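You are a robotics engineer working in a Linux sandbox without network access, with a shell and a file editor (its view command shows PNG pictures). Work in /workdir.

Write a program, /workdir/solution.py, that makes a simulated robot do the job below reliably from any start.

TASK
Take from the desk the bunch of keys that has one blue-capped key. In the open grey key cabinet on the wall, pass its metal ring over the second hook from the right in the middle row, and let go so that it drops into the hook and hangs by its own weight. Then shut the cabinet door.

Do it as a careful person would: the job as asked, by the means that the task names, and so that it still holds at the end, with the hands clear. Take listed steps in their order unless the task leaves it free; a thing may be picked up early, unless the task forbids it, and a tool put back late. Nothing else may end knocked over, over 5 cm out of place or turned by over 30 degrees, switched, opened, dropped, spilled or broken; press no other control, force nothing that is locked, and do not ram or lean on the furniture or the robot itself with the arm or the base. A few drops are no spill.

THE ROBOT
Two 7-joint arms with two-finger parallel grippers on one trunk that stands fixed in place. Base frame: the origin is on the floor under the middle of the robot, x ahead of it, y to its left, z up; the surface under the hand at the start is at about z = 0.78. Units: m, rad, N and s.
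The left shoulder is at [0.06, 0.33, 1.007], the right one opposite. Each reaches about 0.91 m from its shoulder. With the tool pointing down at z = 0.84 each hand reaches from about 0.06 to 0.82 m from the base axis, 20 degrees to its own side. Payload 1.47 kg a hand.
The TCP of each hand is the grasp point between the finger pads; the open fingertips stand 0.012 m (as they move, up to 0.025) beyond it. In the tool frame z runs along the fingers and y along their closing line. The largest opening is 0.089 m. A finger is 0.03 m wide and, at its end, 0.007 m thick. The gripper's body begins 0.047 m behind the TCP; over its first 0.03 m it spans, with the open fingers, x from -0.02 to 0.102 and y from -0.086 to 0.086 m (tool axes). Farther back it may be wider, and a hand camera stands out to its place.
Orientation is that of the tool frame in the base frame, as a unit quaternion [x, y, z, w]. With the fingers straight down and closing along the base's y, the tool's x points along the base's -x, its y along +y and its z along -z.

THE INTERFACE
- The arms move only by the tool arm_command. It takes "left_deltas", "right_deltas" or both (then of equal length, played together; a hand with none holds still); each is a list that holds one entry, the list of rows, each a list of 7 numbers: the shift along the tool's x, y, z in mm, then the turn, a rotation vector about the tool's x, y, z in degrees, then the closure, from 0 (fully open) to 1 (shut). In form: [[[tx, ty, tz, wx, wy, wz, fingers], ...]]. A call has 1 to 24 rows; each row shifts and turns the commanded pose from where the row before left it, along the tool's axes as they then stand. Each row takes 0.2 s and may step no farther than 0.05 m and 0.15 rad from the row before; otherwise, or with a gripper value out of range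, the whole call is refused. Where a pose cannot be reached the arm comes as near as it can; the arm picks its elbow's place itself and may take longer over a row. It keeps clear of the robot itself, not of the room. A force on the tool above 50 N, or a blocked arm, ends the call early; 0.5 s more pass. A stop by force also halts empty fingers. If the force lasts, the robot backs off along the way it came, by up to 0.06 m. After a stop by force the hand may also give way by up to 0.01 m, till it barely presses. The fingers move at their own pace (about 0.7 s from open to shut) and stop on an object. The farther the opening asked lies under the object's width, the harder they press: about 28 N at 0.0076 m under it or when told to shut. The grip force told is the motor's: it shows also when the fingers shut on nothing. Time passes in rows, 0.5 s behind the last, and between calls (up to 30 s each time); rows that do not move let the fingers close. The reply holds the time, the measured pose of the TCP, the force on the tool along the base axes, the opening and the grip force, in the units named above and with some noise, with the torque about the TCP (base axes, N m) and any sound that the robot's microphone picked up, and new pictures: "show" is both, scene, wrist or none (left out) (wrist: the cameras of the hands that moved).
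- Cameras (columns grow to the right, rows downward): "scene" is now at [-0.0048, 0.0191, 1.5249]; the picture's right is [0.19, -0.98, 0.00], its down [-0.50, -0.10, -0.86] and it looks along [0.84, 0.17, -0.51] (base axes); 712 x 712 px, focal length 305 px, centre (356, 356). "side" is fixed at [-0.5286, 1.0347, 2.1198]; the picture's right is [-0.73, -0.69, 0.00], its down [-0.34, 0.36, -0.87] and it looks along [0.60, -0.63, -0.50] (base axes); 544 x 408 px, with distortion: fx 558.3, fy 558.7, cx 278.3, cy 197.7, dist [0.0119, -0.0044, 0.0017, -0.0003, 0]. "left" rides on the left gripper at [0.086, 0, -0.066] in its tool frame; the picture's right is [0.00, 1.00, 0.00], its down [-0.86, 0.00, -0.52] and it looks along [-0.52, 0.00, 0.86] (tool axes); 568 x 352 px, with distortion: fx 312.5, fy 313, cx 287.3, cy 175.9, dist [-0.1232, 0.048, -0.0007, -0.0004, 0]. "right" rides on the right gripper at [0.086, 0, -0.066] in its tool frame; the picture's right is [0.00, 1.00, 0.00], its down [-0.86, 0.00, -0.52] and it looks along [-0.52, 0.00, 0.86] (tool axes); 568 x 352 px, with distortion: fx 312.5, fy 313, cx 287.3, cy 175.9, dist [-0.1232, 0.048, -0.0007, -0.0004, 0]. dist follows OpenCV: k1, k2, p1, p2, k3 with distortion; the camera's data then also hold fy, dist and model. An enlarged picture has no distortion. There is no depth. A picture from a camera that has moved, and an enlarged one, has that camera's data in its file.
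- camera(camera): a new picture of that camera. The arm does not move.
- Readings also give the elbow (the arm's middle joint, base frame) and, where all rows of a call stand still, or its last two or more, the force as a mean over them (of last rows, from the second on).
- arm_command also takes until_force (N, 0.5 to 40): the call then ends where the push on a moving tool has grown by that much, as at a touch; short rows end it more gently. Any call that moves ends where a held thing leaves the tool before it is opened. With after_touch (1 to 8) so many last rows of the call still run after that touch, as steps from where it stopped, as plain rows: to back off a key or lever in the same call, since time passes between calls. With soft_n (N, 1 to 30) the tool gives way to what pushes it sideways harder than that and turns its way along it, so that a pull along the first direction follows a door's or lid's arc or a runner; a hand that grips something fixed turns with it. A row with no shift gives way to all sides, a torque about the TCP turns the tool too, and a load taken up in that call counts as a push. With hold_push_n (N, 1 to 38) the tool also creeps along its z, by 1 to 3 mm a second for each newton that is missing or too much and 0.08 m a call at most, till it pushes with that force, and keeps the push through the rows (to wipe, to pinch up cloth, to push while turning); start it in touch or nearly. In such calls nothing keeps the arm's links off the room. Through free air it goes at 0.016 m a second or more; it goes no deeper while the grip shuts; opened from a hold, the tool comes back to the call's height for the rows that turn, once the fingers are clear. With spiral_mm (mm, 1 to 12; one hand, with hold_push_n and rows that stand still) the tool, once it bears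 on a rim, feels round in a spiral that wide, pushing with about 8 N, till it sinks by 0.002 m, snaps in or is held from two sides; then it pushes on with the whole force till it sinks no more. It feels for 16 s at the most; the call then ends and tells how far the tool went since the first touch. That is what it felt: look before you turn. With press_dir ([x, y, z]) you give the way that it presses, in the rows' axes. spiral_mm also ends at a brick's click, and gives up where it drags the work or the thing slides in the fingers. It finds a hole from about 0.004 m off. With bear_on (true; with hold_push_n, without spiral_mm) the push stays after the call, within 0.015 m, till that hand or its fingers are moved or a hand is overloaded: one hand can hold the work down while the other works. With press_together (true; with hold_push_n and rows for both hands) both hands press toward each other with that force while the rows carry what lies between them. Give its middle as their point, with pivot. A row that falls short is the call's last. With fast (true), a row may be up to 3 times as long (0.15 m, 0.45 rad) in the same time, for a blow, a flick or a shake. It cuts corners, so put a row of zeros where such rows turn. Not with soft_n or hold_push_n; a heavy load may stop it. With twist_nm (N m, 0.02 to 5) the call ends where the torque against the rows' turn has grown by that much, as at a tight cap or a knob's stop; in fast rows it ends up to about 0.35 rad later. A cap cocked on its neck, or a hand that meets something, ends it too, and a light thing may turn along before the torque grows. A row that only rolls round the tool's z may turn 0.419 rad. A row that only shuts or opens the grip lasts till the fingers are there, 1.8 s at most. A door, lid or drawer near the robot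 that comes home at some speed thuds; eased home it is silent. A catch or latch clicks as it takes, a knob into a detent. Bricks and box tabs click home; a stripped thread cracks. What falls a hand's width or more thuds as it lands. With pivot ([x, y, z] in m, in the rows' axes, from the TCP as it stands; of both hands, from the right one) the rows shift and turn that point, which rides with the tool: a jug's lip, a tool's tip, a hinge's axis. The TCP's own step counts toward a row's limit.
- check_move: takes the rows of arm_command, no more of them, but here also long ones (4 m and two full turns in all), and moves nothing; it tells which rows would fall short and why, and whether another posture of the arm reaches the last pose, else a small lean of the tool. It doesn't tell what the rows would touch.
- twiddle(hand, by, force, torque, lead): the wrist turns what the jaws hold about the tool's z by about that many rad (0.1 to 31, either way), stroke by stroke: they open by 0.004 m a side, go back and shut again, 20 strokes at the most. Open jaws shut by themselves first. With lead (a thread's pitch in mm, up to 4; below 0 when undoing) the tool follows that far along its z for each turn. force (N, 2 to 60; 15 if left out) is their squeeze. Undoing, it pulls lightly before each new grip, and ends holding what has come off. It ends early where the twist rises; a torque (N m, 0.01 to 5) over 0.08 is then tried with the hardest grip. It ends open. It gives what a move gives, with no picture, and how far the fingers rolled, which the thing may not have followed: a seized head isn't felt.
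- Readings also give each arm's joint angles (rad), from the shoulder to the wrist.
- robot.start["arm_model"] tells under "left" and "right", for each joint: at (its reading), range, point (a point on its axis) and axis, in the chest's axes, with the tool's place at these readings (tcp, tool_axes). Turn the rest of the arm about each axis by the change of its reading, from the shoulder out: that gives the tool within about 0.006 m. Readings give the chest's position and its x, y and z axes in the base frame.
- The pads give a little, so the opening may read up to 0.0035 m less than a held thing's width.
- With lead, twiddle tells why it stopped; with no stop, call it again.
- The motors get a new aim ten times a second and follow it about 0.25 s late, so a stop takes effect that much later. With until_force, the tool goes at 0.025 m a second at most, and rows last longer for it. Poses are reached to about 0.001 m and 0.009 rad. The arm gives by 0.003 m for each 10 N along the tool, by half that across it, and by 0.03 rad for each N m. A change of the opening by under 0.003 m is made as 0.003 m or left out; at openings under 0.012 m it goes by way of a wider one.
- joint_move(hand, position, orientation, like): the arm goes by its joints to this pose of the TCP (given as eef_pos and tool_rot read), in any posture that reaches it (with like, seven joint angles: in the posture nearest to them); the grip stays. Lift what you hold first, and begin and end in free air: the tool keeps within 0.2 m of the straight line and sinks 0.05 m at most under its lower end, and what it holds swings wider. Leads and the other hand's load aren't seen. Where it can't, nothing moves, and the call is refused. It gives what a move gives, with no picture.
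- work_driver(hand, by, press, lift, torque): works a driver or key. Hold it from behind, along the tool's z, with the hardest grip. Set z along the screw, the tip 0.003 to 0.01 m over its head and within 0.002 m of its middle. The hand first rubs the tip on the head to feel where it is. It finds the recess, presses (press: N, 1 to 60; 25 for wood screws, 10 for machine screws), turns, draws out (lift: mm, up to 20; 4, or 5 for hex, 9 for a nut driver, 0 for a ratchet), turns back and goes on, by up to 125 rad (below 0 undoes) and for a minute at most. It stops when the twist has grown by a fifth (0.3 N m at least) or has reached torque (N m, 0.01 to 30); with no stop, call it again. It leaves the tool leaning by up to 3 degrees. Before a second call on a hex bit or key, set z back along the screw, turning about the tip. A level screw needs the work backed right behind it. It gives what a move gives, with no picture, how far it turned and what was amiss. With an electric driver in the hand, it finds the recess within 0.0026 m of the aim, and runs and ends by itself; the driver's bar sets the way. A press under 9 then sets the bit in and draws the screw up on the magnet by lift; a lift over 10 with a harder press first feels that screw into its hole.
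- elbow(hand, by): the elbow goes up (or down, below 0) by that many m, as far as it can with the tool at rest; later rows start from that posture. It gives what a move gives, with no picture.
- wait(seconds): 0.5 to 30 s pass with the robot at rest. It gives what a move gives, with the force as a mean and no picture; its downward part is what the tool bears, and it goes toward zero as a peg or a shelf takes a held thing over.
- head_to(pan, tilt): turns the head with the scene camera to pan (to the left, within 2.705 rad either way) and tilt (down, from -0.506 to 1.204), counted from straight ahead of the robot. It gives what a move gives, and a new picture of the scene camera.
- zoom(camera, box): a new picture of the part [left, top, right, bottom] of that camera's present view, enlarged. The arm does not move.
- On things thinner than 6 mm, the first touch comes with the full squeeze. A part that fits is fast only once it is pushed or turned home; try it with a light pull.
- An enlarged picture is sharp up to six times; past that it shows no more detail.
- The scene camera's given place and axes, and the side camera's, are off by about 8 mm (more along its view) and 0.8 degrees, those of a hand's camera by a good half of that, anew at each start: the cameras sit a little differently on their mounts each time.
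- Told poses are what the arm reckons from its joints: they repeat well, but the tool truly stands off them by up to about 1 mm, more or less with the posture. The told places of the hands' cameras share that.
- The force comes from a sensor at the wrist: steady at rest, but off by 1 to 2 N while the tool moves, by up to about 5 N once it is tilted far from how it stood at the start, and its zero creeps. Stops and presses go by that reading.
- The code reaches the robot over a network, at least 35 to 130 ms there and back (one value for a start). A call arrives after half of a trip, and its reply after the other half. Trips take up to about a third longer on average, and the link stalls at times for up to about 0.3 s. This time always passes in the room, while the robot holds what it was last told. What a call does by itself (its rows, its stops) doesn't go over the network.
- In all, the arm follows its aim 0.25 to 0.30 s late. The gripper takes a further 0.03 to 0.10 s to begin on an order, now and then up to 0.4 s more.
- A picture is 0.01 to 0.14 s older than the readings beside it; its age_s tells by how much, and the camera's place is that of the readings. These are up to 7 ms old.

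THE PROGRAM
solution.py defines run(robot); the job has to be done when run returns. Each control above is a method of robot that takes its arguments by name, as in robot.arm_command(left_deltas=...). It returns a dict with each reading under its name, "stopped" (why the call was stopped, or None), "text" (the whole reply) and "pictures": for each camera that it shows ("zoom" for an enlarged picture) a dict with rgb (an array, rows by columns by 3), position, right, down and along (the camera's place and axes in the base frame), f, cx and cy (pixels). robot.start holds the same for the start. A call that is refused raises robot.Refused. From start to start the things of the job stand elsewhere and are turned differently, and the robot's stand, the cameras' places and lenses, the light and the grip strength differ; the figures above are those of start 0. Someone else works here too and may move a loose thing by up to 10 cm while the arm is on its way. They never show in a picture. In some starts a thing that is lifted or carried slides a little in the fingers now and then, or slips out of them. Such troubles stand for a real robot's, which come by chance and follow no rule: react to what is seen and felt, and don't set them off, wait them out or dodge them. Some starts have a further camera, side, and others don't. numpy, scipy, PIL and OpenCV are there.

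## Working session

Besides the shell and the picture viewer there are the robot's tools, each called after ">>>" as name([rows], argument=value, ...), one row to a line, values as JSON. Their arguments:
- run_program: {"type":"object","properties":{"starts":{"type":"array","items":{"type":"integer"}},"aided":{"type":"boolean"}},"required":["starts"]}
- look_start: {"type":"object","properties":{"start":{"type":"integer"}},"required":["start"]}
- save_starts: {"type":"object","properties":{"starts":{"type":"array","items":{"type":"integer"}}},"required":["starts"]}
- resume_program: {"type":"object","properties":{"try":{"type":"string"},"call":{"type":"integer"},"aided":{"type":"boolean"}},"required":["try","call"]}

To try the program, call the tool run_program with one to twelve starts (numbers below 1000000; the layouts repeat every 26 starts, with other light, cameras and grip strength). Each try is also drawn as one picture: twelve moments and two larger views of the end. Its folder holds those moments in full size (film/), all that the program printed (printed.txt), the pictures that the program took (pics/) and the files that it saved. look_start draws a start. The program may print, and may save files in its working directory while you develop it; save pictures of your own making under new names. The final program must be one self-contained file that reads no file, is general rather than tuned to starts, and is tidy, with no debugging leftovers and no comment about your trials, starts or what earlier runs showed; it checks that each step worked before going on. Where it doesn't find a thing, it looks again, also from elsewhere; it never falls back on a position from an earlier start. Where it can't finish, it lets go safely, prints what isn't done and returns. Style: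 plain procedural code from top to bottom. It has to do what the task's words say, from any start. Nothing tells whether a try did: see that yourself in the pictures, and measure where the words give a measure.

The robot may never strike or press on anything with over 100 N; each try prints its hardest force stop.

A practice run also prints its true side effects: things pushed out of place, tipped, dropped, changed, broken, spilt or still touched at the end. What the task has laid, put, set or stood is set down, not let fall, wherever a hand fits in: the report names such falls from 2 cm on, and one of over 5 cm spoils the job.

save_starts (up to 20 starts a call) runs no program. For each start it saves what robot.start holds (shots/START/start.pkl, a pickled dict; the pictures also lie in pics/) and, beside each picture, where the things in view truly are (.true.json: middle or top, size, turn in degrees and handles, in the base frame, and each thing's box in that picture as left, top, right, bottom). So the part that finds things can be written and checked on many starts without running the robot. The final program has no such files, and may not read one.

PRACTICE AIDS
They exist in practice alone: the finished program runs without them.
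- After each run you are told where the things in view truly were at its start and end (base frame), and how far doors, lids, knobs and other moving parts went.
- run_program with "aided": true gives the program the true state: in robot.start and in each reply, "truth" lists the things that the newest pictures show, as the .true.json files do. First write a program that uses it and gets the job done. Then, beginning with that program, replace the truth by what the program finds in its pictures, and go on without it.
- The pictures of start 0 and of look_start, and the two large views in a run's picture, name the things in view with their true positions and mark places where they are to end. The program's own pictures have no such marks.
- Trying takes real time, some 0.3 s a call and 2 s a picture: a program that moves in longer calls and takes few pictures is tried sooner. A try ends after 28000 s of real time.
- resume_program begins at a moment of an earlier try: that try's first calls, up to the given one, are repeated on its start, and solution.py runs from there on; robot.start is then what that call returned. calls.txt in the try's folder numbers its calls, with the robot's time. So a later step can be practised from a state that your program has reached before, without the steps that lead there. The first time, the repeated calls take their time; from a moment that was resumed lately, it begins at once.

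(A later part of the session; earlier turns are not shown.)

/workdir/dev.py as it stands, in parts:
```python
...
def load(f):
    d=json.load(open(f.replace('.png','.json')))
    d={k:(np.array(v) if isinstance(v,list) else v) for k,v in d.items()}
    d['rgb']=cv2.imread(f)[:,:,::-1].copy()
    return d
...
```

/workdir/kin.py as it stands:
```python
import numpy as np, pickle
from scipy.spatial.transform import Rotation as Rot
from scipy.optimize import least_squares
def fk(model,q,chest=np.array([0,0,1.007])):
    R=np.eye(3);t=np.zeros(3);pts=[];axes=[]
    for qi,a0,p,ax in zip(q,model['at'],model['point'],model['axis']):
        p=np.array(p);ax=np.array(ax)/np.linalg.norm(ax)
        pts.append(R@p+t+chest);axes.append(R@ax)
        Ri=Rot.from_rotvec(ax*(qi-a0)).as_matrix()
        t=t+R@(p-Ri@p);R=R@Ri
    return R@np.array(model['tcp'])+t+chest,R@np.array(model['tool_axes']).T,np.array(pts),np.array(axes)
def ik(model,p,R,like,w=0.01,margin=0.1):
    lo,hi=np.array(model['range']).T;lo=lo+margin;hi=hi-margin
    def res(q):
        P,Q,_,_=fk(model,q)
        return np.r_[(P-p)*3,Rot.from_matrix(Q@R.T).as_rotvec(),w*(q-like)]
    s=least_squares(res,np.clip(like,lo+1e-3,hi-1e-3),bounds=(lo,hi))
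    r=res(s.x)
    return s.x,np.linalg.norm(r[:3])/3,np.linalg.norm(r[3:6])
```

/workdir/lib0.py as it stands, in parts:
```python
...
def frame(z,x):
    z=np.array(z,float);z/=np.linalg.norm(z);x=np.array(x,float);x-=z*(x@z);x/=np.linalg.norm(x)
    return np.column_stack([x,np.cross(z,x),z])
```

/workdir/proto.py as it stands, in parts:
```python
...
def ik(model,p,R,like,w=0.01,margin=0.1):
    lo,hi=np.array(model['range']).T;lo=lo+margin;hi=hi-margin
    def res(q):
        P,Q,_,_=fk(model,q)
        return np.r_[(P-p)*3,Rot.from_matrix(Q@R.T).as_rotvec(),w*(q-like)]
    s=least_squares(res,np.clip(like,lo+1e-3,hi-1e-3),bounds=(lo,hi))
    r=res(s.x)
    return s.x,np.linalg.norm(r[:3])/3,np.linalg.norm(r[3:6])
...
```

View /workdir/v/a.png

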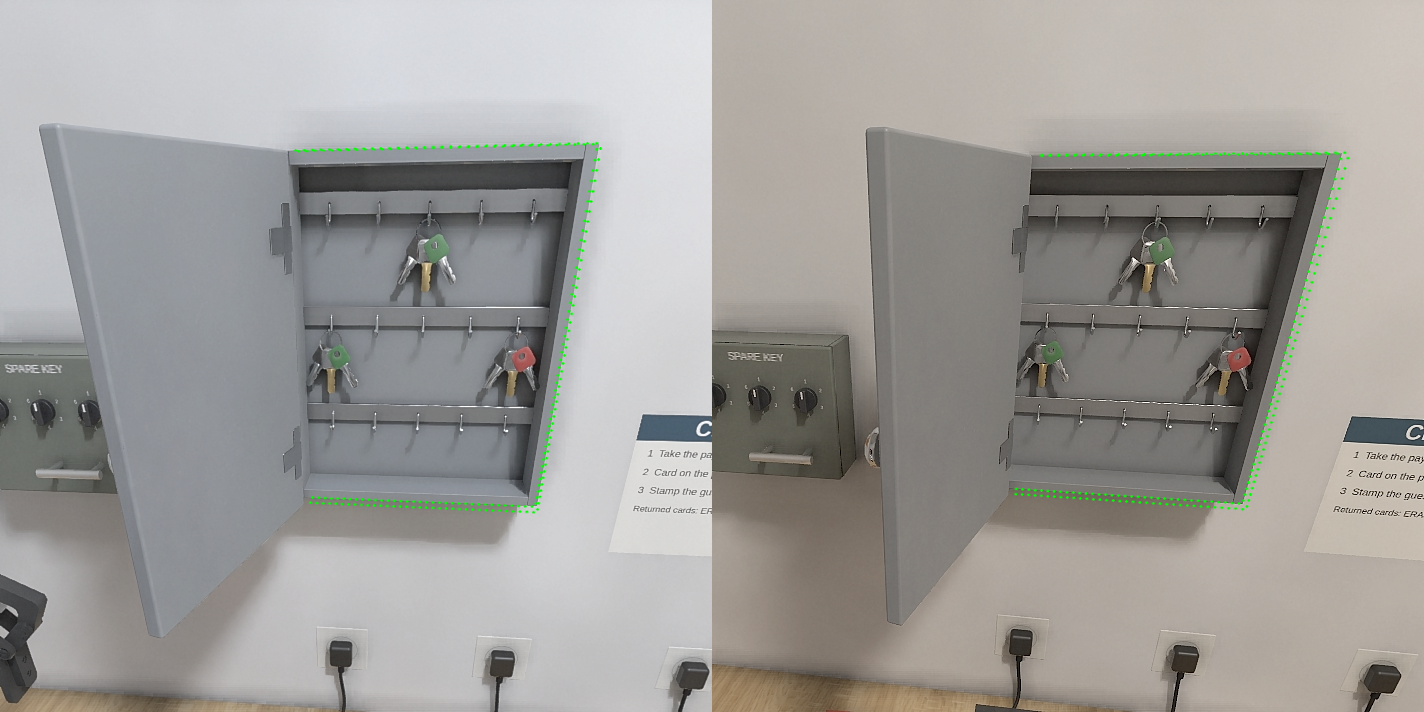

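```bash
cd /workdir && cat > t9.py <<'E'
from kin import *
from lib0 import frame
from scipy.spatial.transform import Slerp
np.set_printoptions(precision=2,suppress=True,linewidth=200)
M=pickle.load(open('shots/1/start.pkl','rb'))['arm_model']
def down(az): return frame([0,0,-1],[np.cos(az),np.sin(az),0])
def level(az,el=0): return frame([np.cos(az),np.sin(az),np.tan(el)],[0,0,1])
def follow(m,q,poses,W=np.ones(7),log=None):
    q=np.array(q,float)
    for p1,R1 in poses:
        p0,R0,_,_=fk(m,q);rv=Rot.from_matrix(R1@R0.T).as_rotvec()
        n=int(max(np.linalg.norm(p1-p0)/0.01,np.linalg.norm(rv)/0.03))+1
        for i in range(1,n+1):
            p=p0+(p1-p0)*i/n;R=Rot.from_rotvec(rv*i/n).as_matrix()@R0
            for _ in range(2):
                P,Q,pts,ax=fk(m,q);J=np.vstack([np.cross(ax,P-pts).T,ax.T])
                e=np.r_[p-P,Rot.from_matrix(R@Q.T).as_rotvec()]
                q=q+W*(J.T@np.linalg.solve(J@(W*J).T+1e-5*np.eye(6),e))
            if log is not None: log.append(q.copy())
    return q
if __name__=='__main__':
    H=np.array([0.766,-0.053,1.388]);Rh=level(np.radians(12));top=np.array([0.064,0,0.0207]);at=lambda dx,dz:H+[dx,0,dz]-Rh@top
    print(follow(M['right'],[0.57,-0.19,0.16,2.24,0.04,1.09,0.24],[(at(-.17,0),Rh),(at(-.08,.013),Rh)]),'[-1.39, -0.45, 1.44, 1.76, -0.64, -0.26, 1.08]')
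    for q0,q1 in (([0.67,-0.91,-0.7,2.44,1.12,0.73,-1.69],[0.68,-0.68,-0.09,2.39,2.17,0.23,-2.23]),([0.68,-0.68,-0.09,2.39,2.17,0.23,-2.23],[-0.17,-0.24,0.78,1.9,2.91,0.17,-2.74]),([-0.17,-0.24,0.78,1.9,2.91,0.17,-2.74],[-1.56,-0.56,1.96,1.4,2.72,0.1,-2.21]),
        ([1.2,-1.0,-1.17,2.06,0.65,0.72,-1.52],[1.54,-1.02,-0.85,2.38,0.91,-0.23,-1.6]),([1.54,-1.02,-0.85,2.38,0.91,-0.23,-1.6],[2.34,-0.84,-1.27,2.01,0.69,-0.76,-1.44]),([2.34,-0.84,-1.27,2.01,0.69,-0.76,-1.44],[3.0,-0.83,-1.8,1.33,0.78,-0.72,-1.57]),
        ([1.03,0.08,-0.43,1.94,0.04,1.12,0.18],[0.58,0.42,-0.41,1.18,-1.34,-0.01,1.5])):
        print(follow(M['left'],q0,[fk(M['left'],q1)[:2]]),q1)
E
python3 t9.py
```

```text
[-1.39 -0.46  1.44  1.76 -0.69 -0.26  1.13] [-1.39, -0.45, 1.44, 1.76, -0.64, -0.26, 1.08]
[ 0.72 -0.68 -0.12  2.38  2.19  0.21 -2.27] [0.68, -0.68, -0.09, 2.39, 2.17, 0.23, -2.23]
[ 0.13 -0.19  0.5   1.89  3.05  0.16 -2.95] [-0.17, -0.24, 0.78, 1.9, 2.91, 0.17, -2.74]
[-0.19  0.36  0.94  1.52  3.86  0.3  -4.14] [-1.56, -0.56, 1.96, 1.4, 2.72, 0.1, -2.21]
[ 1.54 -1.02 -0.85  2.37  0.94 -0.23 -1.63] [1.54, -1.02, -0.85, 2.38, 0.91, -0.23, -1.6]
[ 2.34 -0.84 -1.27  2.01  0.69 -0.76 -1.44] [2.34, -0.84, -1.27, 2.01, 0.69, -0.76, -1.44]
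[ 3.   -0.84 -1.79  1.33  0.78 -0.72 -1.58] [3.0, -0.83, -1.8, 1.33, 0.78, -0.72, -1.57]
[ 0.91  0.49 -0.85  1.32 -0.58 -0.15  0.94] [0.58, 0.42, -0.41, 1.18, -1.34, -0.01, 1.5]
```

```bash
cd /workdir && cat > t10.py <<'E'
from t9 import *
import itertools,sys
SH={'right':np.array([0.06,-0.33,1.007]),'left':np.array([0.06,0.33,1.007])}
def posture(h,p,R,like):
    s=1 if h=='right' else -1
    d=p-0.25*R[:,2]-SH[h];az=np.arctan2(d[1],d[0]);out=[]
    for j7 in (-2,0,2):
        L=np.r_[like,j7]+np.r_[s*az,np.zeros(6)]
        q,e,er=ik(M[h],p,R,L,w=0.003*np.array([1,1,1,1,1,1,0.05]),margin=0.2);out.append((e*300+er*100+np.linalg.norm((q-L)[:6]),q,e))
    return min(out,key=lambda o:o[0])[1:]
def marg(h,Q):
    lo,hi=np.array(M[h]['range']).T;m=np.minimum(np.array(Q)-lo,hi-np.array(Q)).min(0);return f'{m.min():.2f}(j{m.argmin()+1})'
def clear(h,Q,H,ths=None,tool=True):
    best=9
    for i,q in enumerate(Q):
        th=np.radians(105 if ths is None else ths[i]);n=np.array([-np.cos(th),np.sin(th),0]);e=np.array([-np.sin(th),-np.cos(th),0])
        P,R,pts,_=fk(M[h],q)
        X=[(pts[3]+(pts[5]-pts[3])*u,0.055) for u in np.linspace(0,1,6)]+[(pts[6]-R[:,2]*z,0.05) for z in (0,0.05,0.1)]+[(P+R@[0.09,0,-0.07],0.025),(P+R@[0,0,-0.09],0.045)]+([(P,0.025)] if tool else [])
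        for x,r in X:
            d=x-(H+[-.056,.202,-.008]);best=min(best,np.linalg.norm([max(abs(d@e-.15)-.15,0),max(abs(d@n+.008)-.008,0),max(abs(d[2])-.18,0)])-r)
    return round(best,3)
def jlin(h,q0,q1):
    Q=[q0+(q1-q0)*u for u in np.linspace(0,1,21)];P=np.array([fk(M[h],q)[0] for q in Q]);d=P[-1]-P[0]
    t=np.clip((P-P[0])@d/(d@d+1e-9),0,1)
    return Q,round(np.linalg.norm(P-P[0]-t[:,None]*d,axis=1).max(),3),round(min(P[0,2],P[-1,2])-P[:,2].min(),3)
Hs=[np.array([x,y,1.388]) for x in (0.766,0.816,0.866) for y in (-0.153,-0.053,-0.003,0.047)]
if __name__=='__main__':
  for like in ([-1.0,0.5,1.0,2,-0.4,1],[-0.5,0.3,0.5,2,-0.2,1]):
    print(like)
    for H in Hs:
        h='right' if H[1]<0.02 else 'left';d=H-SH[h];az=np.arctan2(d[1],d[0]);Rh=level(0.6*az);top=np.array([0.064,0,0.0207]);at=lambda dx,dz:H+[dx,0,dz]-Rh@top
        W=np.array([H[0]-0.38,H[1],0.98]);q,e=posture(h,W,down(0.8*az),like);log=[]
        q1=follow(M[h],q,[(at(-.15,.06),Rh)],log=log);q2=follow(M[h],q1,[(at(-.035,.018),Rh),(at(-.003,.01),Rh)],log=log);q3=follow(M[h],q2,[(at(-.15,0),Rh),(W,down(0.8*az))],log=log)
        print(H[:2],h[0],q,q1,q2,marg(h,log),clear(h,log,H))
E
python3 t10.py
```

```text
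[-1.0, 0.5, 1.0, 2, -0.4, 1]
[ 0.77 -0.15] r [-0.21 -0.43  0.63  2.34  0.27  1.17  0.07] [-0.48 -0.4   0.72  2.05  0.27 -0.17 -0.  ] [-2.11 -0.28  2.24  1.67 -0.02 -0.28  0.24] 0.79(j4) 0.164
[ 0.77 -0.05] r [-0.15 -0.21  0.8   2.16  0.17  1.14  0.27] [-0.79 -0.43  1.05  1.93 -0.01 -0.13  0.38] [-2.04 -0.43  2.19  1.52 -0.14 -0.22  0.48] 0.87(j3) 0.166
[ 0.77 -0.  ] r [-0.17 -0.06  0.94  2.04  0.05  1.13  0.4 ] [-0.93 -0.45  1.21  1.83 -0.14 -0.1   0.55] [-2.06 -0.5   2.21  1.4  -0.2  -0.17  0.59] 0.84(j3) 0.167
[0.77 0.05] l [-0.15 -0.2   0.81  2.15  0.16  1.14  0.28] [-0.8  -0.43  1.07  1.92 -0.02 -0.13  0.4 ] [-2.04 -0.44  2.19  1.5  -0.15 -0.21  0.5 ] 0.86(j3) 0.083
[ 0.82 -0.15] r [-0.38 -0.26  0.75  2.2   0.2   1.14  0.09] [-0.85 -0.28  1.03  1.91  0.15 -0.18  0.09] [-2.48 -0.42  2.55  1.43 -0.09 -0.22  0.32] 0.50(j3) 0.163
[ 0.82 -0.05] r [-0.35 -0.03  0.97  2.02  0.03  1.14  0.33] [-1.18 -0.36  1.38  1.77 -0.12 -0.13  0.48] [-2.36 -0.55  2.47  1.24 -0.16 -0.13  0.49] 0.58(j3) 0.166
[ 0.82 -0.  ] r [-0.34  0.19  1.13  1.9  -0.19  1.17  0.53] [-1.32 -0.41  1.54  1.66 -0.21 -0.09  0.61] [-2.36 -0.64  2.49  1.1  -0.16 -0.07  0.54] 0.57(j3) 0.167
[0.82 0.05] l [-0.35 -0.01  0.99  2.01  0.01  1.14  0.35] [-1.19 -0.37  1.4   1.75 -0.13 -0.13  0.49] [-2.36 -0.56  2.48  1.23 -0.16 -0.13  0.49] 0.58(j3) 0.087
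[ 0.87 -0.15] r [-0.57 -0.06  0.94  2.04  0.05  1.13  0.18] [-1.48 -0.24  1.6   1.73 -0.07 -0.17  0.3 ] [-2.71 -0.6   2.77  1.1  -0.11 -0.1   0.32] 0.29(j3) 0.163
[ 0.87 -0.05] r [-0.46  0.26  1.13  1.85 -0.25  1.19  0.49] [-1.67 -0.35  1.82  1.57 -0.24 -0.1   0.58] [-2.62 -0.78  2.71  0.82 -0.13  0.03  0.43] 0.35(j3) 0.166
[ 0.87 -0.  ] r [-0.26  0.4   1.08  1.72 -0.37  1.25  0.6 ] [-0.23  0.31  0.89  1.31 -1.66  0.39  1.41] [ 0.24  1.06  0.94  0.34 -1.62  0.42  0.75] 0.39(j4) 0.166
[0.87 0.05] l [-0.43  0.28  1.13  1.84 -0.27  1.2   0.51] [-1.68 -0.36  1.84  1.56 -0.28 -0.1   0.62] [-2.62 -0.79  2.72  0.79 -0.15  0.04  0.44] 0.34(j3) 0.09
[-0.5, 0.3, 0.5, 2, -0.2, 1]
[ 0.77 -0.15] r [ 0.09 -0.37  0.36  2.34  0.14  1.15  0.18] [-0.48 -0.4   0.65  2.06 -0.11 -0.17  0.35] [-2.07 -0.3   2.14  1.67 -0.22 -0.28  0.46] 0.79(j4) 0.164
[ 0.77 -0.05] r [ 0.24 -0.16  0.44  2.16  0.08  1.13  0.34] [-0.76 -0.4   0.96  1.89 -0.56 -0.12  0.88] [-2.05 -0.44  2.11  1.48 -0.54 -0.21  0.91] 0.93(j4) 0.166
[ 0.77 -0.  ] r [ 0.29 -0.04  0.49  2.04  0.02  1.13  0.42] [-0.76 -0.26  1.07  1.69 -1.21  0.04  1.44] [-2.19 -0.47  2.29  1.28 -0.99 -0.12  1.34] 0.77(j3) 0.167
[0.77 0.05] l [ 0.24 -0.15  0.45  2.15  0.07  1.13  0.35] [-0.78 -0.4   0.97  1.87 -0.61 -0.11  0.93] [-2.06 -0.45  2.12  1.46 -0.57 -0.21  0.94] 0.94(j3) 0.058
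[ 0.82 -0.15] r [-0.01 -0.21  0.43  2.2   0.09  1.13  0.18] [-0.85 -0.28  0.96  1.9  -0.28 -0.18  0.51] [-2.48 -0.42  2.49  1.41 -0.36 -0.21  0.6 ] 0.56(j3) 0.163
[ 0.82 -0.05] r [ 0.14 -0.02  0.49  2.02  0.01  1.14  0.35] [-0.69 -0.04  1.05  1.58 -1.49  0.14  1.53] [-0.25  0.66  1.01  1.08 -1.91  0.4   1.34] 1.05(j7) 0.166
[ 0.82 -0.  ] r [ 0.21  0.1   0.52  1.9  -0.05  1.16  0.43] [-0.09  0.07  0.61  1.5  -1.55  0.27  1.51] [ 0.06  0.65  0.61  0.93 -1.67  0.3   1.3 ] 0.98(j4) 0.167
[0.82 0.05] l [ 0.15 -0.    0.5   2.01  0.    1.14  0.36] [-0.56 -0.02  0.95  1.57 -1.51  0.17  1.53] [-0.2   0.64  0.93  1.06 -1.87  0.37  1.35] 1.07(j4) 0.021
[ 0.87 -0.15] r [-0.1  -0.04  0.49  2.04  0.02  1.13  0.2 ] [-0.88  0.08  1.12  1.52 -1.56  0.11  1.48] [-0.32  0.78  1.03  0.93 -1.83  0.34  1.16] 0.97(j5) 0.163
[ 0.87 -0.05] r [ 0.08  0.14  0.53  1.86 -0.08  1.16  0.37] [-0.05  0.16  0.47  1.4  -1.53  0.22  1.45] [ 0.1   0.83  0.56  0.66 -1.42  0.28  1.  ] 0.71(j4) 0.166
[ 0.87 -0.  ] r [ 0.18  0.25  0.54  1.73 -0.13  1.2   0.44] [ 0.17  0.23  0.33  1.31 -1.49  0.27  1.41] [ 0.27  0.99  0.46  0.41 -1.18  0.32  0.77] 0.46(j4) 0.166
[0.87 0.05] l [ 0.09  0.15  0.53  1.85 -0.08  1.17  0.38] [-0.02  0.17  0.45  1.39 -1.52  0.22  1.44] [ 0.12  0.85  0.55  0.63 -1.4   0.28  0.97] 0.68(j4) 0.049
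```

```bash
cd /workdir && cat > t11.py <<'E'
from t10 import *
h='left'
for like,y0 in (([0,-0.3,0,2.2,1.5,1.3],-55),([-1.0,0.5,1.0,2,1,1],-55),([1.0,-0.5,-1.0,2,1,1],-55),([-2,0.8,2,2,1,1],-55),([-0.7,-0.5,0.7,2,1.5,1.5],-55)):
  print(like,y0)
  for H in Hs:
    hinge=H+[-.056,.202,-.008]
    def spot(th,r=0.25,off=0.010):
        th=np.radians(th); n=np.array([-np.cos(th),np.sin(th),0]); e=np.array([-np.sin(th),-np.cos(th),0])
        return np.array([hinge[0],hinge[1],1.25])+r*e+off*n
    end=spot(0); aend=np.arctan2(end[1]-0.33,end[0]-0.06)*0.8
    def dp(th,off=0.010):
        R=level(aend+(np.radians(y0)-aend)*min(th/105,1))
        return spot(th,off=off)-R[:,2]*0.025,R
    p,R=dp(105,0.05);pre=p+[-0.06,0.02,-0.1]
    q0=follow(M[h],M[h]['at'],[(np.array([0.3,0.33,1.05]),down(np.pi))])
    q,e=posture(h,pre,R,like);Q,dev,sink=jlin(h,q0,q);log=[];ths=[]
    q1=follow(M[h],q,[(p,R)],log=log);ths+=[105]*len(log);q2=q1
    for t in np.linspace(105,0,22):
        q2=follow(M[h],q2,[dp(t)],log=log);ths+=[t]*(len(log)-len(ths))
    q3=follow(M[h],q2,[dp(0,0.15)],log=log);ths+=[0]*(len(log)-len(ths))
    print(H[:2],round(e,3),q,q2,marg(h,log),clear(h,log,H,ths,False),'jm',dev,sink,clear(h,Q,H))
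E
python3 t11.py
```

```text
[0, -0.3, 0, 2.2, 1.5, 1.3] -55
[ 0.77 -0.15] 0.0 [-0.28 -0.89  0.03  2.84  1.73  1.25 -1.96] [-1.82 -0.91  2.11  0.98  1.98  0.02 -1.24] 0.35(j4) 0.047 jm 0.197 0.0 0.053
[ 0.77 -0.05] 0.0 [-0.62 -0.66 -0.08  2.7   1.49  1.62 -2.04] [-1.54 -0.95  1.63  1.4   2.35  0.27 -1.39] 0.48(j4) 0.047 jm 0.158 0.0 0.052
[ 0.77 -0.  ] 0.0 [-0.76 -0.51 -0.11  2.59  1.41  1.75 -2.09] [-1.47 -0.98  1.51  1.55  2.39  0.36 -1.39] 0.56(j4) 0.047 jm 0.133 0.0 0.049
[0.77 0.05] 0.0 [-0.88 -0.35 -0.1   2.46  1.35  1.86 -2.14] [-1.44 -1.01  1.42  1.68  2.41  0.43 -1.4 ] 0.56(j4) 0.047 jm 0.115 0.0 0.046
[ 0.82 -0.15] 0.0 [-0.23 -0.65  0.04  2.69  1.78  1.22 -2.07] [-2.09 -0.99  2.38  0.78  1.2  -0.04 -0.58] -0.25(j3) 0.047 jm 0.205 0.0 0.051
[ 0.82 -0.05] 0.0 [-0.54 -0.49 -0.05  2.58  1.57  1.53 -2.09] [-1.89 -0.81  2.12  1.07  2.25  0.05 -1.58] 0.41(j5) 0.047 jm 0.165 0.0 0.049
[ 0.82 -0.  ] 0.0 [-0.67 -0.37 -0.07  2.48  1.49  1.66 -2.11] [-1.77 -0.79  1.92  1.26  2.37  0.14 -1.65] 0.44(j5) 0.047 jm 0.139 0.0 0.047
[0.82 0.05] 0.0 [-0.79 -0.24 -0.06  2.37  1.43  1.77 -2.13] [-1.69 -0.77  1.78  1.4   2.43  0.21 -1.68] 0.47(j5) 0.047 jm 0.117 0.0 0.044
[ 0.87 -0.15] 0.0 [-0.2  -0.45  0.04  2.54  1.82  1.19 -2.14] [ 1.02  0.88 -0.93  0.92  5.48 -0.23 -4.83] -2.61(j7) 0.047 jm 0.211 0.0 0.049
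[ 0.87 -0.05] 0.0 [-0.48 -0.33 -0.02  2.45  1.63  1.47 -2.12] [ 0.33  0.75  0.27  0.85  4.41  0.11 -4.6 ] -1.54(j7) 0.047 jm 0.174 0.0 0.047
[ 0.87 -0.  ] 0.0 [-0.6  -0.24 -0.03  2.36  1.55  1.59 -2.12] [ 0.19  0.63  0.37  1.02  4.16  0.14 -4.37] -1.32(j7) 0.047 jm 0.153 0.0 0.045
[0.87 0.05] 0.0 [-0.72 -0.13 -0.03  2.25  1.49  1.69 -2.13] [ 0.05  0.54  0.47  1.15  4.01  0.16 -4.24] -1.18(j7) 0.047 jm 0.133 0.0 0.042
[-1.0, 0.5, 1.0, 2, 1, 1] -55
[ 0.77 -0.15] 0.0 [-0.69 -0.95  0.3   2.85  1.84  1.56 -1.91] [-1.69 -1.2   1.55  1.09  2.16  0.3  -0.89] 0.34(j4) 0.047 jm 0.214 0.0 0.054
[ 0.77 -0.05] 0.0 [-1.17 -0.7   0.32  2.7   1.62  1.94 -2.05] [-1.57 -1.34  1.28  1.49  2.38  0.55 -0.96] 0.48(j4) 0.047 jm 0.177 0.0 0.052
[ 0.77 -0.  ] 0.0 [-2.67  1.14  2.19  2.66  0.84  0.88 -1.74] [-3.03 -0.26  3.61  1.49  3.81  0.21 -3.92] -0.86(j7) 0.047 jm 0.253 0.233 0.02
[0.77 0.05] 0.0 [-2.7   1.03  2.08  2.53  0.82  1.06 -1.79] [-3.21 -0.17  3.71  1.59  3.72  0.2  -3.81] -0.75(j7) 0.047 jm 0.22 0.21 0.027
[ 0.82 -0.15] 0.0 [-0.73 -0.73  0.41  2.71  1.9   1.51 -2.  ] [-1.97 -1.2   1.72  0.76  1.83  0.2  -0.62] 0.48(j4) 0.047 jm 0.22 0.0 0.053
[ 0.82 -0.05] 0.0 [-1.15 -0.56  0.44  2.59  1.69  1.82 -2.07] [-1.74 -1.2   1.49  1.23  2.28  0.38 -1.01] 0.60(j4) 0.047 jm 0.178 0.0 0.051
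[ 0.82 -0.  ] 0.0 [-2.48  1.    2.11  2.54  0.93  0.83 -1.85] [-2.48 -0.44  2.88  1.18  3.73  0.03 -3.62] -0.88(j5) 0.047 jm 0.248 0.221 0.046
[0.82 0.05] 0.0 [-2.51  0.91  2.01  2.43  0.91  1.01 -1.87] [-2.62 -0.33  3.01  1.32  3.65  0.09 -3.61] -0.83(j5) 0.047 jm 0.215 0.198 0.042
[ 0.87 -0.15] 0.0 [-0.8  -0.54  0.53  2.56  1.93  1.45 -2.06] [-1.66 -1.12  2.65  1.33  1.36 -0.1  -1.11] -0.26(j3) 0.047 jm 0.223 0.0 0.052
[ 0.87 -0.05] 0.0 [-2.22  0.93  2.1   2.48  1.1   0.65 -1.96] [-2.51 -0.8   3.3   0.8   1.22 -0.32 -1.31] -0.91(j3) 0.047 jm 0.277 0.215 0.059
[ 0.87 -0.  ] 0.0 [-2.29  0.86  2.01  2.4   1.03  0.83 -1.94] [-2.47 -0.83  2.78  0.53  2.95 -0.26 -2.69] -0.18(j5) 0.047 jm 0.246 0.198 0.058
[0.87 0.05] 0.0 [-2.32  0.77  1.9   2.3   1.01  1.01 -1.94] [-2.4  -0.63  2.66  0.9   3.08 -0.1  -2.8 ] -0.39(j5) 0.047 jm 0.215 0.171 0.047
[1.0, -0.5, -1.0, 2, 1, 1] -55
[ 0.77 -0.15] 0.0 [ 0.52 -1.05 -0.47  2.83  1.51  0.62 -1.99] [ 0.27  0.65  0.64  1.09  4.13  0.29 -4.5 ] -1.44(j7) 0.047 jm 0.175 0.0 0.042
[ 0.77 -0.05] 0.0 [ 0.24 -0.94 -0.69  2.73  1.2   1.02 -1.92] [-0.13  0.45  0.91  1.43  3.95  0.33 -4.28] -1.23(j7) 0.047 jm 0.14 0.003 0.047
[ 0.77 -0.  ] 0.0 [ 0.19 -0.83 -0.81  2.63  1.11  1.18 -1.94] [-0.33  0.37  1.01  1.54  3.89  0.32 -4.18] -1.12(j7) 0.047 jm 0.113 0.004 0.047
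[0.77 0.05] 0.0 [ 0.2  -0.71 -0.94  2.5   1.06  1.33 -1.97] [-0.51  0.27  1.08  1.62  3.81  0.28 -4.03] -0.98(j7) 0.047 jm 0.087 0.006 0.045
[ 0.82 -0.15] 0.0 [ 0.67 -0.84 -0.6   2.68  1.58  0.64 -2.14] [ 0.66  0.82 -0.18  0.75  4.9   0.01 -4.77] -1.85(j5) 0.047 jm 0.191 0.0 0.042
[ 0.82 -0.05] 0.0 [ 0.43 -0.77 -0.77  2.6   1.29  0.97 -2.02] [ 0.52  0.52 -0.02  1.09  4.05  0.07 -4.04] -1.00(j5) 0.047 jm 0.153 0.001 0.045
[ 0.82 -0.  ] 0.0 [ 0.39 -0.69 -0.89  2.51  1.2   1.13 -2.01] [ 0.39  0.41  0.09  1.24  3.88  0.11 -3.91] -0.87(j5) 0.047 jm 0.129 0.003 0.045
[0.82 0.05] 0.0 [ 0.4  -0.59 -1.04  2.39  1.15  1.29 -2.02] [ 0.28  0.32  0.16  1.35  3.76  0.13 -3.8 ] -0.80(j5) 0.047 jm 0.105 0.004 0.044
[ 0.87 -0.15] 0.0 [ 0.81 -0.65 -0.74  2.52  1.63  0.7  -2.21] [ 0.59  1.36 -0.63 -0.02 -0.01  0.16  0.64] -1.19(j4) 0.047 jm 0.2 0.0 0.045
[ 0.87 -0.05] 0.0 [ 0.62 -0.6  -0.9   2.45  1.37  0.98 -2.09] [ 0.83  1.09 -1.55  0.59  4.86 -0.48 -3.56] -2.60(j5) 0.047 jm 0.164 0.001 0.046
[ 0.87 -0.  ] 0.0 [ 0.59 -0.54 -1.02  2.37  1.29  1.14 -2.07] [ 0.68  0.83 -0.53  0.54  3.42 -0.25 -3.03] -0.50(j5) 0.047 jm 0.143 0.002 0.045
[0.87 0.05] 0.0 [ 0.66 -0.49 -1.2   2.27  1.22  1.26 -2.05] [ 0.7   0.61 -0.45  0.91  3.32 -0.09 -3.06] -0.73(j5) 0.047 jm 0.121 0.004 0.045
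[-2, 0.8, 2, 2, 1, 1] -55
[ 0.77 -0.15] 0.0 [-2.5   1.1   2.61  2.83  1.45  0.51 -1.98] [-2.79 -0.63  3.64  1.07  4.17  0.24 -4.45] -1.39(j7) 0.047 jm 0.329 0.244 0.048
[ 0.77 -0.05] 0.0 [-2.78  1.03  2.39  2.74  1.11  0.9  -1.87] [-3.14 -0.4   3.85  1.4   3.94  0.27 -4.18] -1.13(j7) 0.047 jm 0.259 0.224 0.015
[ 0.77 -0.  ] 0.0 [-2.83  0.94  2.27  2.64  1.03  1.06 -1.88] [-3.3  -0.3   3.93  1.52  3.86  0.26 -4.06] -1.00(j7) 0.047 jm 0.228 0.207 0.015
[0.77 0.05] 0.0 [-2.82  0.85  2.13  2.51  0.96  1.2  -1.9 ] [-3.44 -0.2   3.97  1.6   3.77  0.23 -3.91] -0.98(j3) 0.047 jm 0.197 0.187 0.017
[ 0.82 -0.15] 0.0 [-2.34  0.91  2.47  2.68  1.53  0.53 -2.14] [-2.42 -0.83  2.82  0.77  5.05 -0.03 -4.81] -2.00(j5) 0.047 jm 0.317 0.226 0.06
[ 0.82 -0.05] 0.0 [-2.58  0.87  2.29  2.61  1.2   0.85 -1.97] [-2.52 -0.54  2.95  1.05  4.02  0.02 -3.92] -0.96(j5) 0.047 jm 0.255 0.213 0.045
[ 0.82 -0.  ] 0.0 [-2.62  0.81  2.18  2.52  1.11  1.   -1.96] [-2.64 -0.42  3.09  1.22  3.83  0.08 -3.81] -0.87(j5) 0.047 jm 0.224 0.197 0.035
[0.82 0.05] 0.0 [-2.6   0.75  2.04  2.41  1.03  1.14 -1.95] [-2.73 -0.32  3.15  1.34  3.71  0.11 -3.71] -0.81(j5) 0.047 jm 0.196 0.178 0.032
[ 0.87 -0.15] 0.0 [-2.19  0.75  2.31  2.52  1.58  0.58 -2.22] [-2.38 -0.57  3.08  1.39  0.48 -0.48 -0.47] -0.44(j3) 0.047 jm 0.301 0.197 0.066
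[ 0.87 -0.05] 0.0 [-2.37  0.73  2.16  2.46  1.27  0.84 -2.05] [-2.22 -0.43  2.56  1.37  2.79  0.14 -2.39] -0.22(j5) 0.047 jm 0.255 0.191 0.062
[ 0.87 -0.  ] 0.0 [-2.4   0.7   2.05  2.39  1.17  0.97 -2.01] [-2.47 -0.84  2.7   0.52  3.19 -0.26 -2.86] -0.32(j5) 0.047 jm 0.227 0.177 0.053
[0.87 0.05] 0.0 [-2.36  0.69  1.9   2.29  1.07  1.07 -1.98] [-2.41 -0.63  2.67  0.9   3.15 -0.1  -2.88] -0.47(j5) 0.047 jm 0.206 0.16 0.04
[-0.7, -0.5, 0.7, 2, 1.5, 1.5] -55
[ 0.77 -0.15] 0.0 [-0.8  -0.99  0.38  2.85  1.87  1.65 -1.88] [-1.7  -1.27  1.45  1.11  2.2   0.36 -0.82] 0.33(j4) 0.047 jm 0.221 0.0 0.055
[ 0.77 -0.05] 0.0 [-1.23 -0.72  0.37  2.7   1.63  1.98 -2.04] [-1.58 -1.38  1.25  1.5   2.39  0.57 -0.92] 0.48(j4) 0.047 jm 0.18 0.0 0.052
[ 0.77 -0.  ] 0.0 [-1.42 -0.56  0.42  2.58  1.54  2.07 -2.12] [-1.56 -1.43  1.19  1.64  2.43  0.66 -0.94] 0.53(j4) 0.047 jm 0.157 0.0 0.05
[0.77 0.05] 0.0 [-1.59 -0.4   0.5   2.45  1.45  2.1  -2.17] [-1.56 -1.46  1.14  1.76  2.45  0.73 -0.96] 0.48(j2) 0.047 jm 0.138 0.0 0.042
[ 0.82 -0.15] 0.0 [-0.83 -0.77  0.48  2.71  1.93  1.58 -1.98] [-1.96 -1.24  1.63  0.77  1.91  0.24 -0.6 ] 0.47(j4) 0.047 jm 0.224 0.0 0.053
[ 0.82 -0.05] 0.0 [-1.2  -0.57  0.48  2.59  1.71  1.85 -2.07] [-1.74 -1.22  1.46  1.24  2.29  0.4  -0.98] 0.59(j4) 0.047 jm 0.179 0.0 0.051
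[ 0.82 -0.  ] 0.0 [-1.37 -0.44  0.52  2.48  1.61  1.92 -2.12] [-1.7  -1.25  1.38  1.4   2.37  0.48 -1.04] 0.60(j5) 0.047 jm 0.152 0.0 0.049
[0.82 0.05] 0.0 [-1.52 -0.3   0.58  2.36  1.52  1.95 -2.15] [-1.67 -1.27  1.32  1.53  2.41  0.55 -1.08] 0.59(j5) 0.047 jm 0.129 0.0 0.046
[ 0.87 -0.15] 0.0 [-0.87 -0.56  0.58  2.56  1.95  1.49 -2.05] [-2.69 -1.41  1.43 -0.21  1.07  0.34  0.66] -0.61(j4) 0.047 jm 0.225 0.0 0.053
[ 0.87 -0.05] 0.0 [-1.19 -0.41  0.59  2.45  1.75  1.71 -2.1 ] [-2.   -1.17  1.68  0.9   2.06  0.25 -0.85] 0.61(j5) 0.047 jm 0.183 0.0 0.05
[ 0.87 -0.  ] 0.0 [-1.34 -0.3   0.62  2.36  1.65  1.77 -2.12] [-1.92 -1.14  1.61  1.09  2.22  0.31 -1.03] 0.61(j5) 0.047 jm 0.157 0.0 0.049
[0.87 0.05] 0.0 [-1.46 -0.16  0.66  2.25  1.55  1.79 -2.13] [-1.86 -1.13  1.55  1.25  2.31  0.38 -1.13] 0.60(j5) 0.047 jm 0.132 0.0 0.047
```

```bash
cd /workdir && cat > t11.py <<'E'
from t10 import *
for h,like,y0,el,a,b in (('left',[0,-0.3,0,2.2,1.2,1.3],-60,-20,105,30),('left',[0,-0.3,0,2.2,1.2,1.3],-60,-35,105,30),('right',[-1,0.5,1,2,-0.4,1],5,0,40,0),('right',[-1,0.5,1,2,-0.4,1],5,-15,40,0)):
  print(h,like,y0,el)
  for H in Hs:
    hinge=H+[-.056,.202,-.008]
    def spot(th,r=0.26,off=0.010):
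        th=np.radians(th); n=np.array([-np.cos(th),np.sin(th),0]); e=np.array([-np.sin(th),-np.cos(th),0])
        return np.array([hinge[0],hinge[1],1.25])+r*e+off*n
    def dp(th,off=0.010):
        R=level(np.radians(y0),np.radians(el))
        return spot(th,off=off)-R[:,2]*0.025,R
    p,R=dp(a,0.05);pre=p+[-0.07,0.02,-0.08]
    q0=follow(M[h],M[h]['at'],[(np.array([0.3,0.33 if h=='left' else -0.33,1.1]),down(np.pi))])
    if h=='right': q0=posture(h,np.array([0.3,-0.4,1.1]),down(0),[-1,0.5,1,2,-0.4,1])[0]
    q,e=posture(h,pre,R,like);Q,dev,sink=jlin(h,q0,q);log=[];ths=[]
    q1=follow(M[h],q,[(p,R)],log=log);ths+=[a]*len(log);q2=q1
    for t in np.linspace(a,b,16):
        q2=follow(M[h],q2,[dp(t)],log=log);ths+=[t]*(len(log)-len(ths))
    q3=follow(M[h],q2,[dp(b,0.1)],log=log);ths+=[b]*(len(log)-len(ths))
    q4=follow(M[h],q3,[(np.array([0.36,0.33 if h=='left' else -0.33,1.12]),level(0,-1))],log=log);ths+=[b]*(len(log)-len(ths))
    print(H[:2],round(e,3),q,q2,marg(h,log),clear(h,log,H,ths,False),'jm',dev,sink,clear(h,Q,H,[a]*21))
E
python3 t11.py
```

```text
left [0, -0.3, 0, 2.2, 1.2, 1.3] -60 -20
[ 0.77 -0.15] 0.0 [-0.31 -0.9   0.03  2.59  1.27  1.31 -1.61] [-0.25  0.24  1.12  1.67  0.5   0.2  -0.76] 0.60(j4) 0.026 jm 0.143 0.0 0.059
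[ 0.77 -0.05] 0.0 [-0.61 -0.7  -0.07  2.45  1.16  1.63 -1.79] [-0.76 -0.24  1.17  1.8   1.4   0.69 -1.35] 0.61(j4) 0.026 jm 0.115 0.0 0.053
[ 0.77 -0.  ] 0.0 [-0.73 -0.56 -0.09  2.35  1.11  1.75 -1.87] [-0.75 -0.34  0.99  1.87  1.49  0.88 -1.41] 0.62(j4) 0.026 jm 0.096 0.0 0.049
[0.77 0.05] 0.0 [-0.84 -0.42 -0.1   2.23  1.08  1.85 -1.95] [-0.77 -0.39  0.86  1.93  1.51  1.03 -1.46] 0.62(j4) 0.026 jm 0.084 0.0 0.044
[ 0.82 -0.15] 0.0 [-0.26 -0.7   0.05  2.48  1.31  1.23 -1.67] [ 0.07  0.33  0.76  1.48  0.55  0.29 -0.83] 0.59(j4) 0.026 jm 0.152 0.0 0.057
[ 0.82 -0.05] 0.0 [-0.53 -0.55 -0.03  2.36  1.2   1.52 -1.8 ] [-0.34  0.11  0.92  1.66  1.02  0.48 -1.22] 0.60(j4) 0.026 jm 0.122 0.0 0.051
[ 0.82 -0.  ] 0.0 [-0.65 -0.44 -0.06  2.26  1.16  1.64 -1.87] [-0.47 -0.01  0.88  1.72  1.19  0.65 -1.35] 0.61(j4) 0.026 jm 0.1 0.0 0.047
[0.82 0.05] 0.0 [-0.76 -0.31 -0.06  2.15  1.13  1.75 -1.92] [-0.55 -0.09  0.79  1.77  1.28  0.81 -1.42] 0.61(j4) 0.026 jm 0.082 0.0 0.043
[ 0.87 -0.15] 0.0 [-0.22 -0.51  0.06  2.35  1.33  1.16 -1.72] [ 0.26  0.47  0.52  1.24  0.57  0.39 -0.86] 0.58(j4) 0.026 jm 0.16 0.0 0.056
[ 0.87 -0.05] 0.0 [-0.47 -0.39 -0.01  2.24  1.24  1.44 -1.81] [-0.08  0.27  0.66  1.47  0.88  0.5  -1.16] 0.59(j4) 0.026 jm 0.132 0.0 0.05
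[ 0.87 -0.  ] 0.0 [-0.59 -0.3  -0.03  2.15  1.2   1.56 -1.86] [-0.21  0.19  0.67  1.54  1.01  0.61 -1.27] 0.60(j4) 0.026 jm 0.115 0.0 0.046
[0.87 0.05] 0.0 [-0.7  -0.19 -0.03  2.04  1.17  1.66 -1.9 ] [-0.32  0.12  0.64  1.59  1.11  0.73 -1.36] 0.60(j4) 0.026 jm 0.1 0.0 0.041
left [0, -0.3, 0, 2.2, 1.2, 1.3] -60 -35
[ 0.77 -0.15] 0.0 [-0.26 -0.83  0.08  2.42  0.99  1.31 -1.4 ] [-0.11  0.33  1.01  1.4  -0.05  0.62 -0.28] 0.59(j4) 0.004 jm 0.114 0.0 0.057
[ 0.77 -0.05] 0.0 [-0.55 -0.7  -0.01  2.31  0.95  1.58 -1.63] [-0.7  -0.01  1.25  1.62  0.64  0.73 -0.8 ] 0.60(j4) 0.004 jm 0.098 0.0 0.05
[ 0.77 -0.  ] 0.0 [-0.68 -0.59 -0.04  2.22  0.92  1.68 -1.73] [-0.73 -0.18  1.06  1.67  0.93  0.91 -1.01] 0.61(j4) 0.004 jm 0.083 0.0 0.045
[0.77 0.05] 0.0 [-0.79 -0.46 -0.05  2.11  0.9   1.77 -1.82] [-0.75 -0.26  0.91  1.72  1.04  1.04 -1.13] 0.62(j4) 0.004 jm 0.075 0.0 0.036
[ 0.82 -0.15] 0.0 [-0.23 -0.65  0.09  2.31  1.01  1.22 -1.43] [ 0.15  0.45  0.72  1.16  0.01  0.71 -0.38] 0.58(j4) 0.004 jm 0.121 0.0 0.057
[ 0.82 -0.05] 0.0 [-0.49 -0.55  0.02  2.21  0.97  1.48 -1.62] [-0.24  0.22  0.86  1.44  0.38  0.72 -0.69] 0.59(j4) 0.004 jm 0.103 0.0 0.049
[ 0.82 -0.  ] 0.0 [-0.6  -0.45 -0.01  2.13  0.95  1.58 -1.71] [-0.38  0.11  0.85  1.52  0.59  0.8  -0.86] 0.60(j4) 0.004 jm 0.088 0.0 0.044
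[0.82 0.05] 0.0 [-0.71 -0.34 -0.03  2.03  0.93  1.67 -1.78] [-0.47  0.03  0.8   1.56  0.75  0.9  -1.01] 0.61(j4) 0.004 jm 0.076 0.0 0.038
[ 0.87 -0.15] 0.0 [-0.19 -0.48  0.1   2.19  1.01  1.15 -1.45] [ 0.36  0.65  0.49  0.78  0.07  0.87 -0.45] 0.57(j4) 0.004 jm 0.128 0.0 0.056
[ 0.87 -0.05] 0.0 [-0.43 -0.39  0.03  2.1   0.98  1.39 -1.61] [ 0.02  0.39  0.6   1.19  0.33  0.8  -0.68] 0.58(j4) 0.004 jm 0.112 0.0 0.049
[ 0.87 -0.  ] 0.0 [-0.54 -0.31  0.01  2.02  0.97  1.5  -1.68] [-0.11  0.3   0.61  1.29  0.47  0.84 -0.81] 0.59(j4) 0.004 jm 0.101 0.0 0.043
[0.87 0.05] 0.0 [-0.64 -0.22 -0.01  1.92  0.95  1.59 -1.75] [-0.22  0.23  0.6   1.35  0.59  0.9  -0.93] 0.59(j4) 0.004 jm 0.091 0.0 0.038
right [-1, 0.5, 1, 2, -0.4, 1] 5 0
[ 0.77 -0.15] 0.0 [ 0.34 -0.86  0.38  2.68 -1.82  0.5   2.18] [ 0.44 -0.09 -0.27  1.84 -2.67  0.21  2.66] 0.38(j5) 0.055 jm 0.14 0.002 0.048
[ 0.77 -0.05] 0.0 [ 0.3  -0.57  0.66  2.45 -1.67  0.74  2.17] [ 0.11 -0.02  0.24  1.81 -2.26  0.34  2.29] 0.57(j4) 0.055 jm 0.139 0.003 0.042
[ 0.77 -0.  ] 0.0 [ 0.25 -0.4   0.81  2.32 -1.65  0.88  2.15] [ 0.04  0.05  0.43  1.77 -2.12  0.45  2.15] 0.57(j4) 0.055 jm 0.145 0.004 0.038
[0.77 0.05] 0.0 [ 0.23 -0.19  0.96  2.17 -1.68  1.08  2.12] [ 0.    0.14  0.6   1.69 -2.04  0.58  2.03] 0.57(j4) 0.055 jm 0.151 0.006 0.037
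[ 0.82 -0.15] 0.0 [ 0.19 -0.69  0.41  2.56 -2.04  0.47  2.37] [ 0.2   0.08 -0.05  1.64 -2.73  0.16  2.74] 0.31(j7) 0.055 jm 0.168 0.001 0.056
[ 0.82 -0.05] 0.0 [ 0.15 -0.46  0.7   2.36 -1.81  0.69  2.25] [-0.04  0.16  0.39  1.63 -2.25  0.34  2.22] 0.58(j4) 0.055 jm 0.16 0.002 0.047
[ 0.82 -0.  ] 0.0 [ 0.11 -0.3   0.85  2.24 -1.77  0.85  2.2 ] [-0.07  0.23  0.56  1.59 -2.14  0.46  2.06] 0.58(j4) 0.055 jm 0.161 0.003 0.044
[0.82 0.05] 0.0 [ 0.14 -0.07  0.96  2.1  -1.8   1.06  2.13] [-0.05  0.33  0.69  1.51 -2.09  0.59  1.93] 0.58(j4) 0.055 jm 0.164 0.005 0.043
[ 0.87 -0.15] 0.0 [ 0.05 -0.53  0.48  2.43 -2.2   0.46  2.51] [-0.03  0.27  0.19  1.42 -2.64  0.13  2.59] 0.31(j7) 0.055 jm 0.192 0.0 0.06
[ 0.87 -0.05] 0.0 [-0.01 -0.33  0.76  2.26 -1.94  0.68  2.31] [-0.14  0.36  0.54  1.43 -2.22  0.35  2.06] 0.58(j4) 0.055 jm 0.177 0.002 0.052
[ 0.87 -0.  ] 0.0 [-0.01 -0.16  0.9   2.14 -1.89  0.84  2.22] [-0.13  0.44  0.68  1.38 -2.15  0.48  1.91] 0.58(j4) 0.055 jm 0.175 0.002 0.05
[0.87 0.05] 0.0 [ 0.1   0.06  0.94  2.01 -1.92  1.06  2.12] [-0.04  0.54  0.73  1.29 -2.12  0.59  1.8 ] 0.58(j4) 0.055 jm 0.178 0.004 0.05
right [-1, 0.5, 1, 2, -0.4, 1] 5 -15
[ 0.77 -0.15] 0.0 [ 0.12 -0.93  0.45  2.67 -0.91  0.24  1.33] [-0.13 -0.09  0.19  1.94 -1.05 -0.03  1.06] 0.52(j4) 0.034 jm 0.115 0.001 0.049
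[ 0.77 -0.05] 0.0 [ 0.24 -0.61  0.61  2.39 -1.17  0.56  1.67] [ 0.04 -0.01  0.27  1.79 -1.3   0.22  1.36] 0.58(j4) 0.034 jm 0.13 0.001 0.044
[ 0.77 -0.  ] 0.0 [ 0.23 -0.45  0.74  2.24 -1.22  0.71  1.75] [ 0.04  0.06  0.4   1.71 -1.35  0.35  1.41] 0.58(j4) 0.034 jm 0.138 0.001 0.039
[0.77 0.05] 0.0 [ 0.21 -0.25  0.89  2.07 -1.3   0.89  1.8 ] [ 0.02  0.15  0.56  1.6  -1.41  0.5   1.43] 0.58(j4) 0.034 jm 0.147 0.001 0.036
[ 0.82 -0.15] 0.0 [-0.21 -0.85  0.61  2.61 -0.72  0.01  1.18] [-0.53  0.09  0.63  1.74 -1.14  0.03  1.09] 0.57(j4) 0.034 jm 0.132 0.001 0.057
[ 0.82 -0.05] 0.0 [ 0.07 -0.5   0.66  2.3  -1.27  0.47  1.73] [-0.07  0.16  0.4   1.61 -1.31  0.25  1.3 ] 0.57(j4) 0.034 jm 0.149 0.0 0.047
[ 0.82 -0.  ] 0.0 [ 0.08 -0.34  0.79  2.16 -1.32  0.64  1.77] [-0.06  0.24  0.53  1.52 -1.38  0.4   1.34] 0.57(j4) 0.034 jm 0.153 0.0 0.044
[0.82 0.05] 0.0 [ 0.1  -0.13  0.93  2.   -1.41  0.86  1.81] [-0.04  0.35  0.68  1.41 -1.47  0.56  1.36] 0.57(j4) 0.034 jm 0.157 0.001 0.042
[ 0.87 -0.15] 0.0 [-0.46 -0.75  0.78  2.53 -0.51 -0.12  1.01] [-2.6  -0.25  2.7   1.65 -0.13 -0.05  0.24] 0.21(j3) 0.034 jm 0.14 0.0 0.066
[ 0.87 -0.05] 0.0 [-0.08 -0.37  0.73  2.19 -1.39  0.44  1.78] [-0.15  0.36  0.55  1.39 -1.33  0.32  1.2 ] 0.56(j4) 0.034 jm 0.167 0.0 0.052
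[ 0.87 -0.  ] 0.0 [-0.05 -0.21  0.86  2.06 -1.43  0.63  1.8 ] [-0.11  0.46  0.68  1.29 -1.44  0.48  1.24] 0.56(j4) 0.034 jm 0.167 0.0 0.05
[0.87 0.05] 0.0 [ 0.05  0.01  0.94  1.91 -1.53  0.87  1.8 ] [-0.02  0.57  0.77  1.17 -1.54  0.62  1.24] 0.56(j4) 0.034 jm 0.168 0.0 0.05
```

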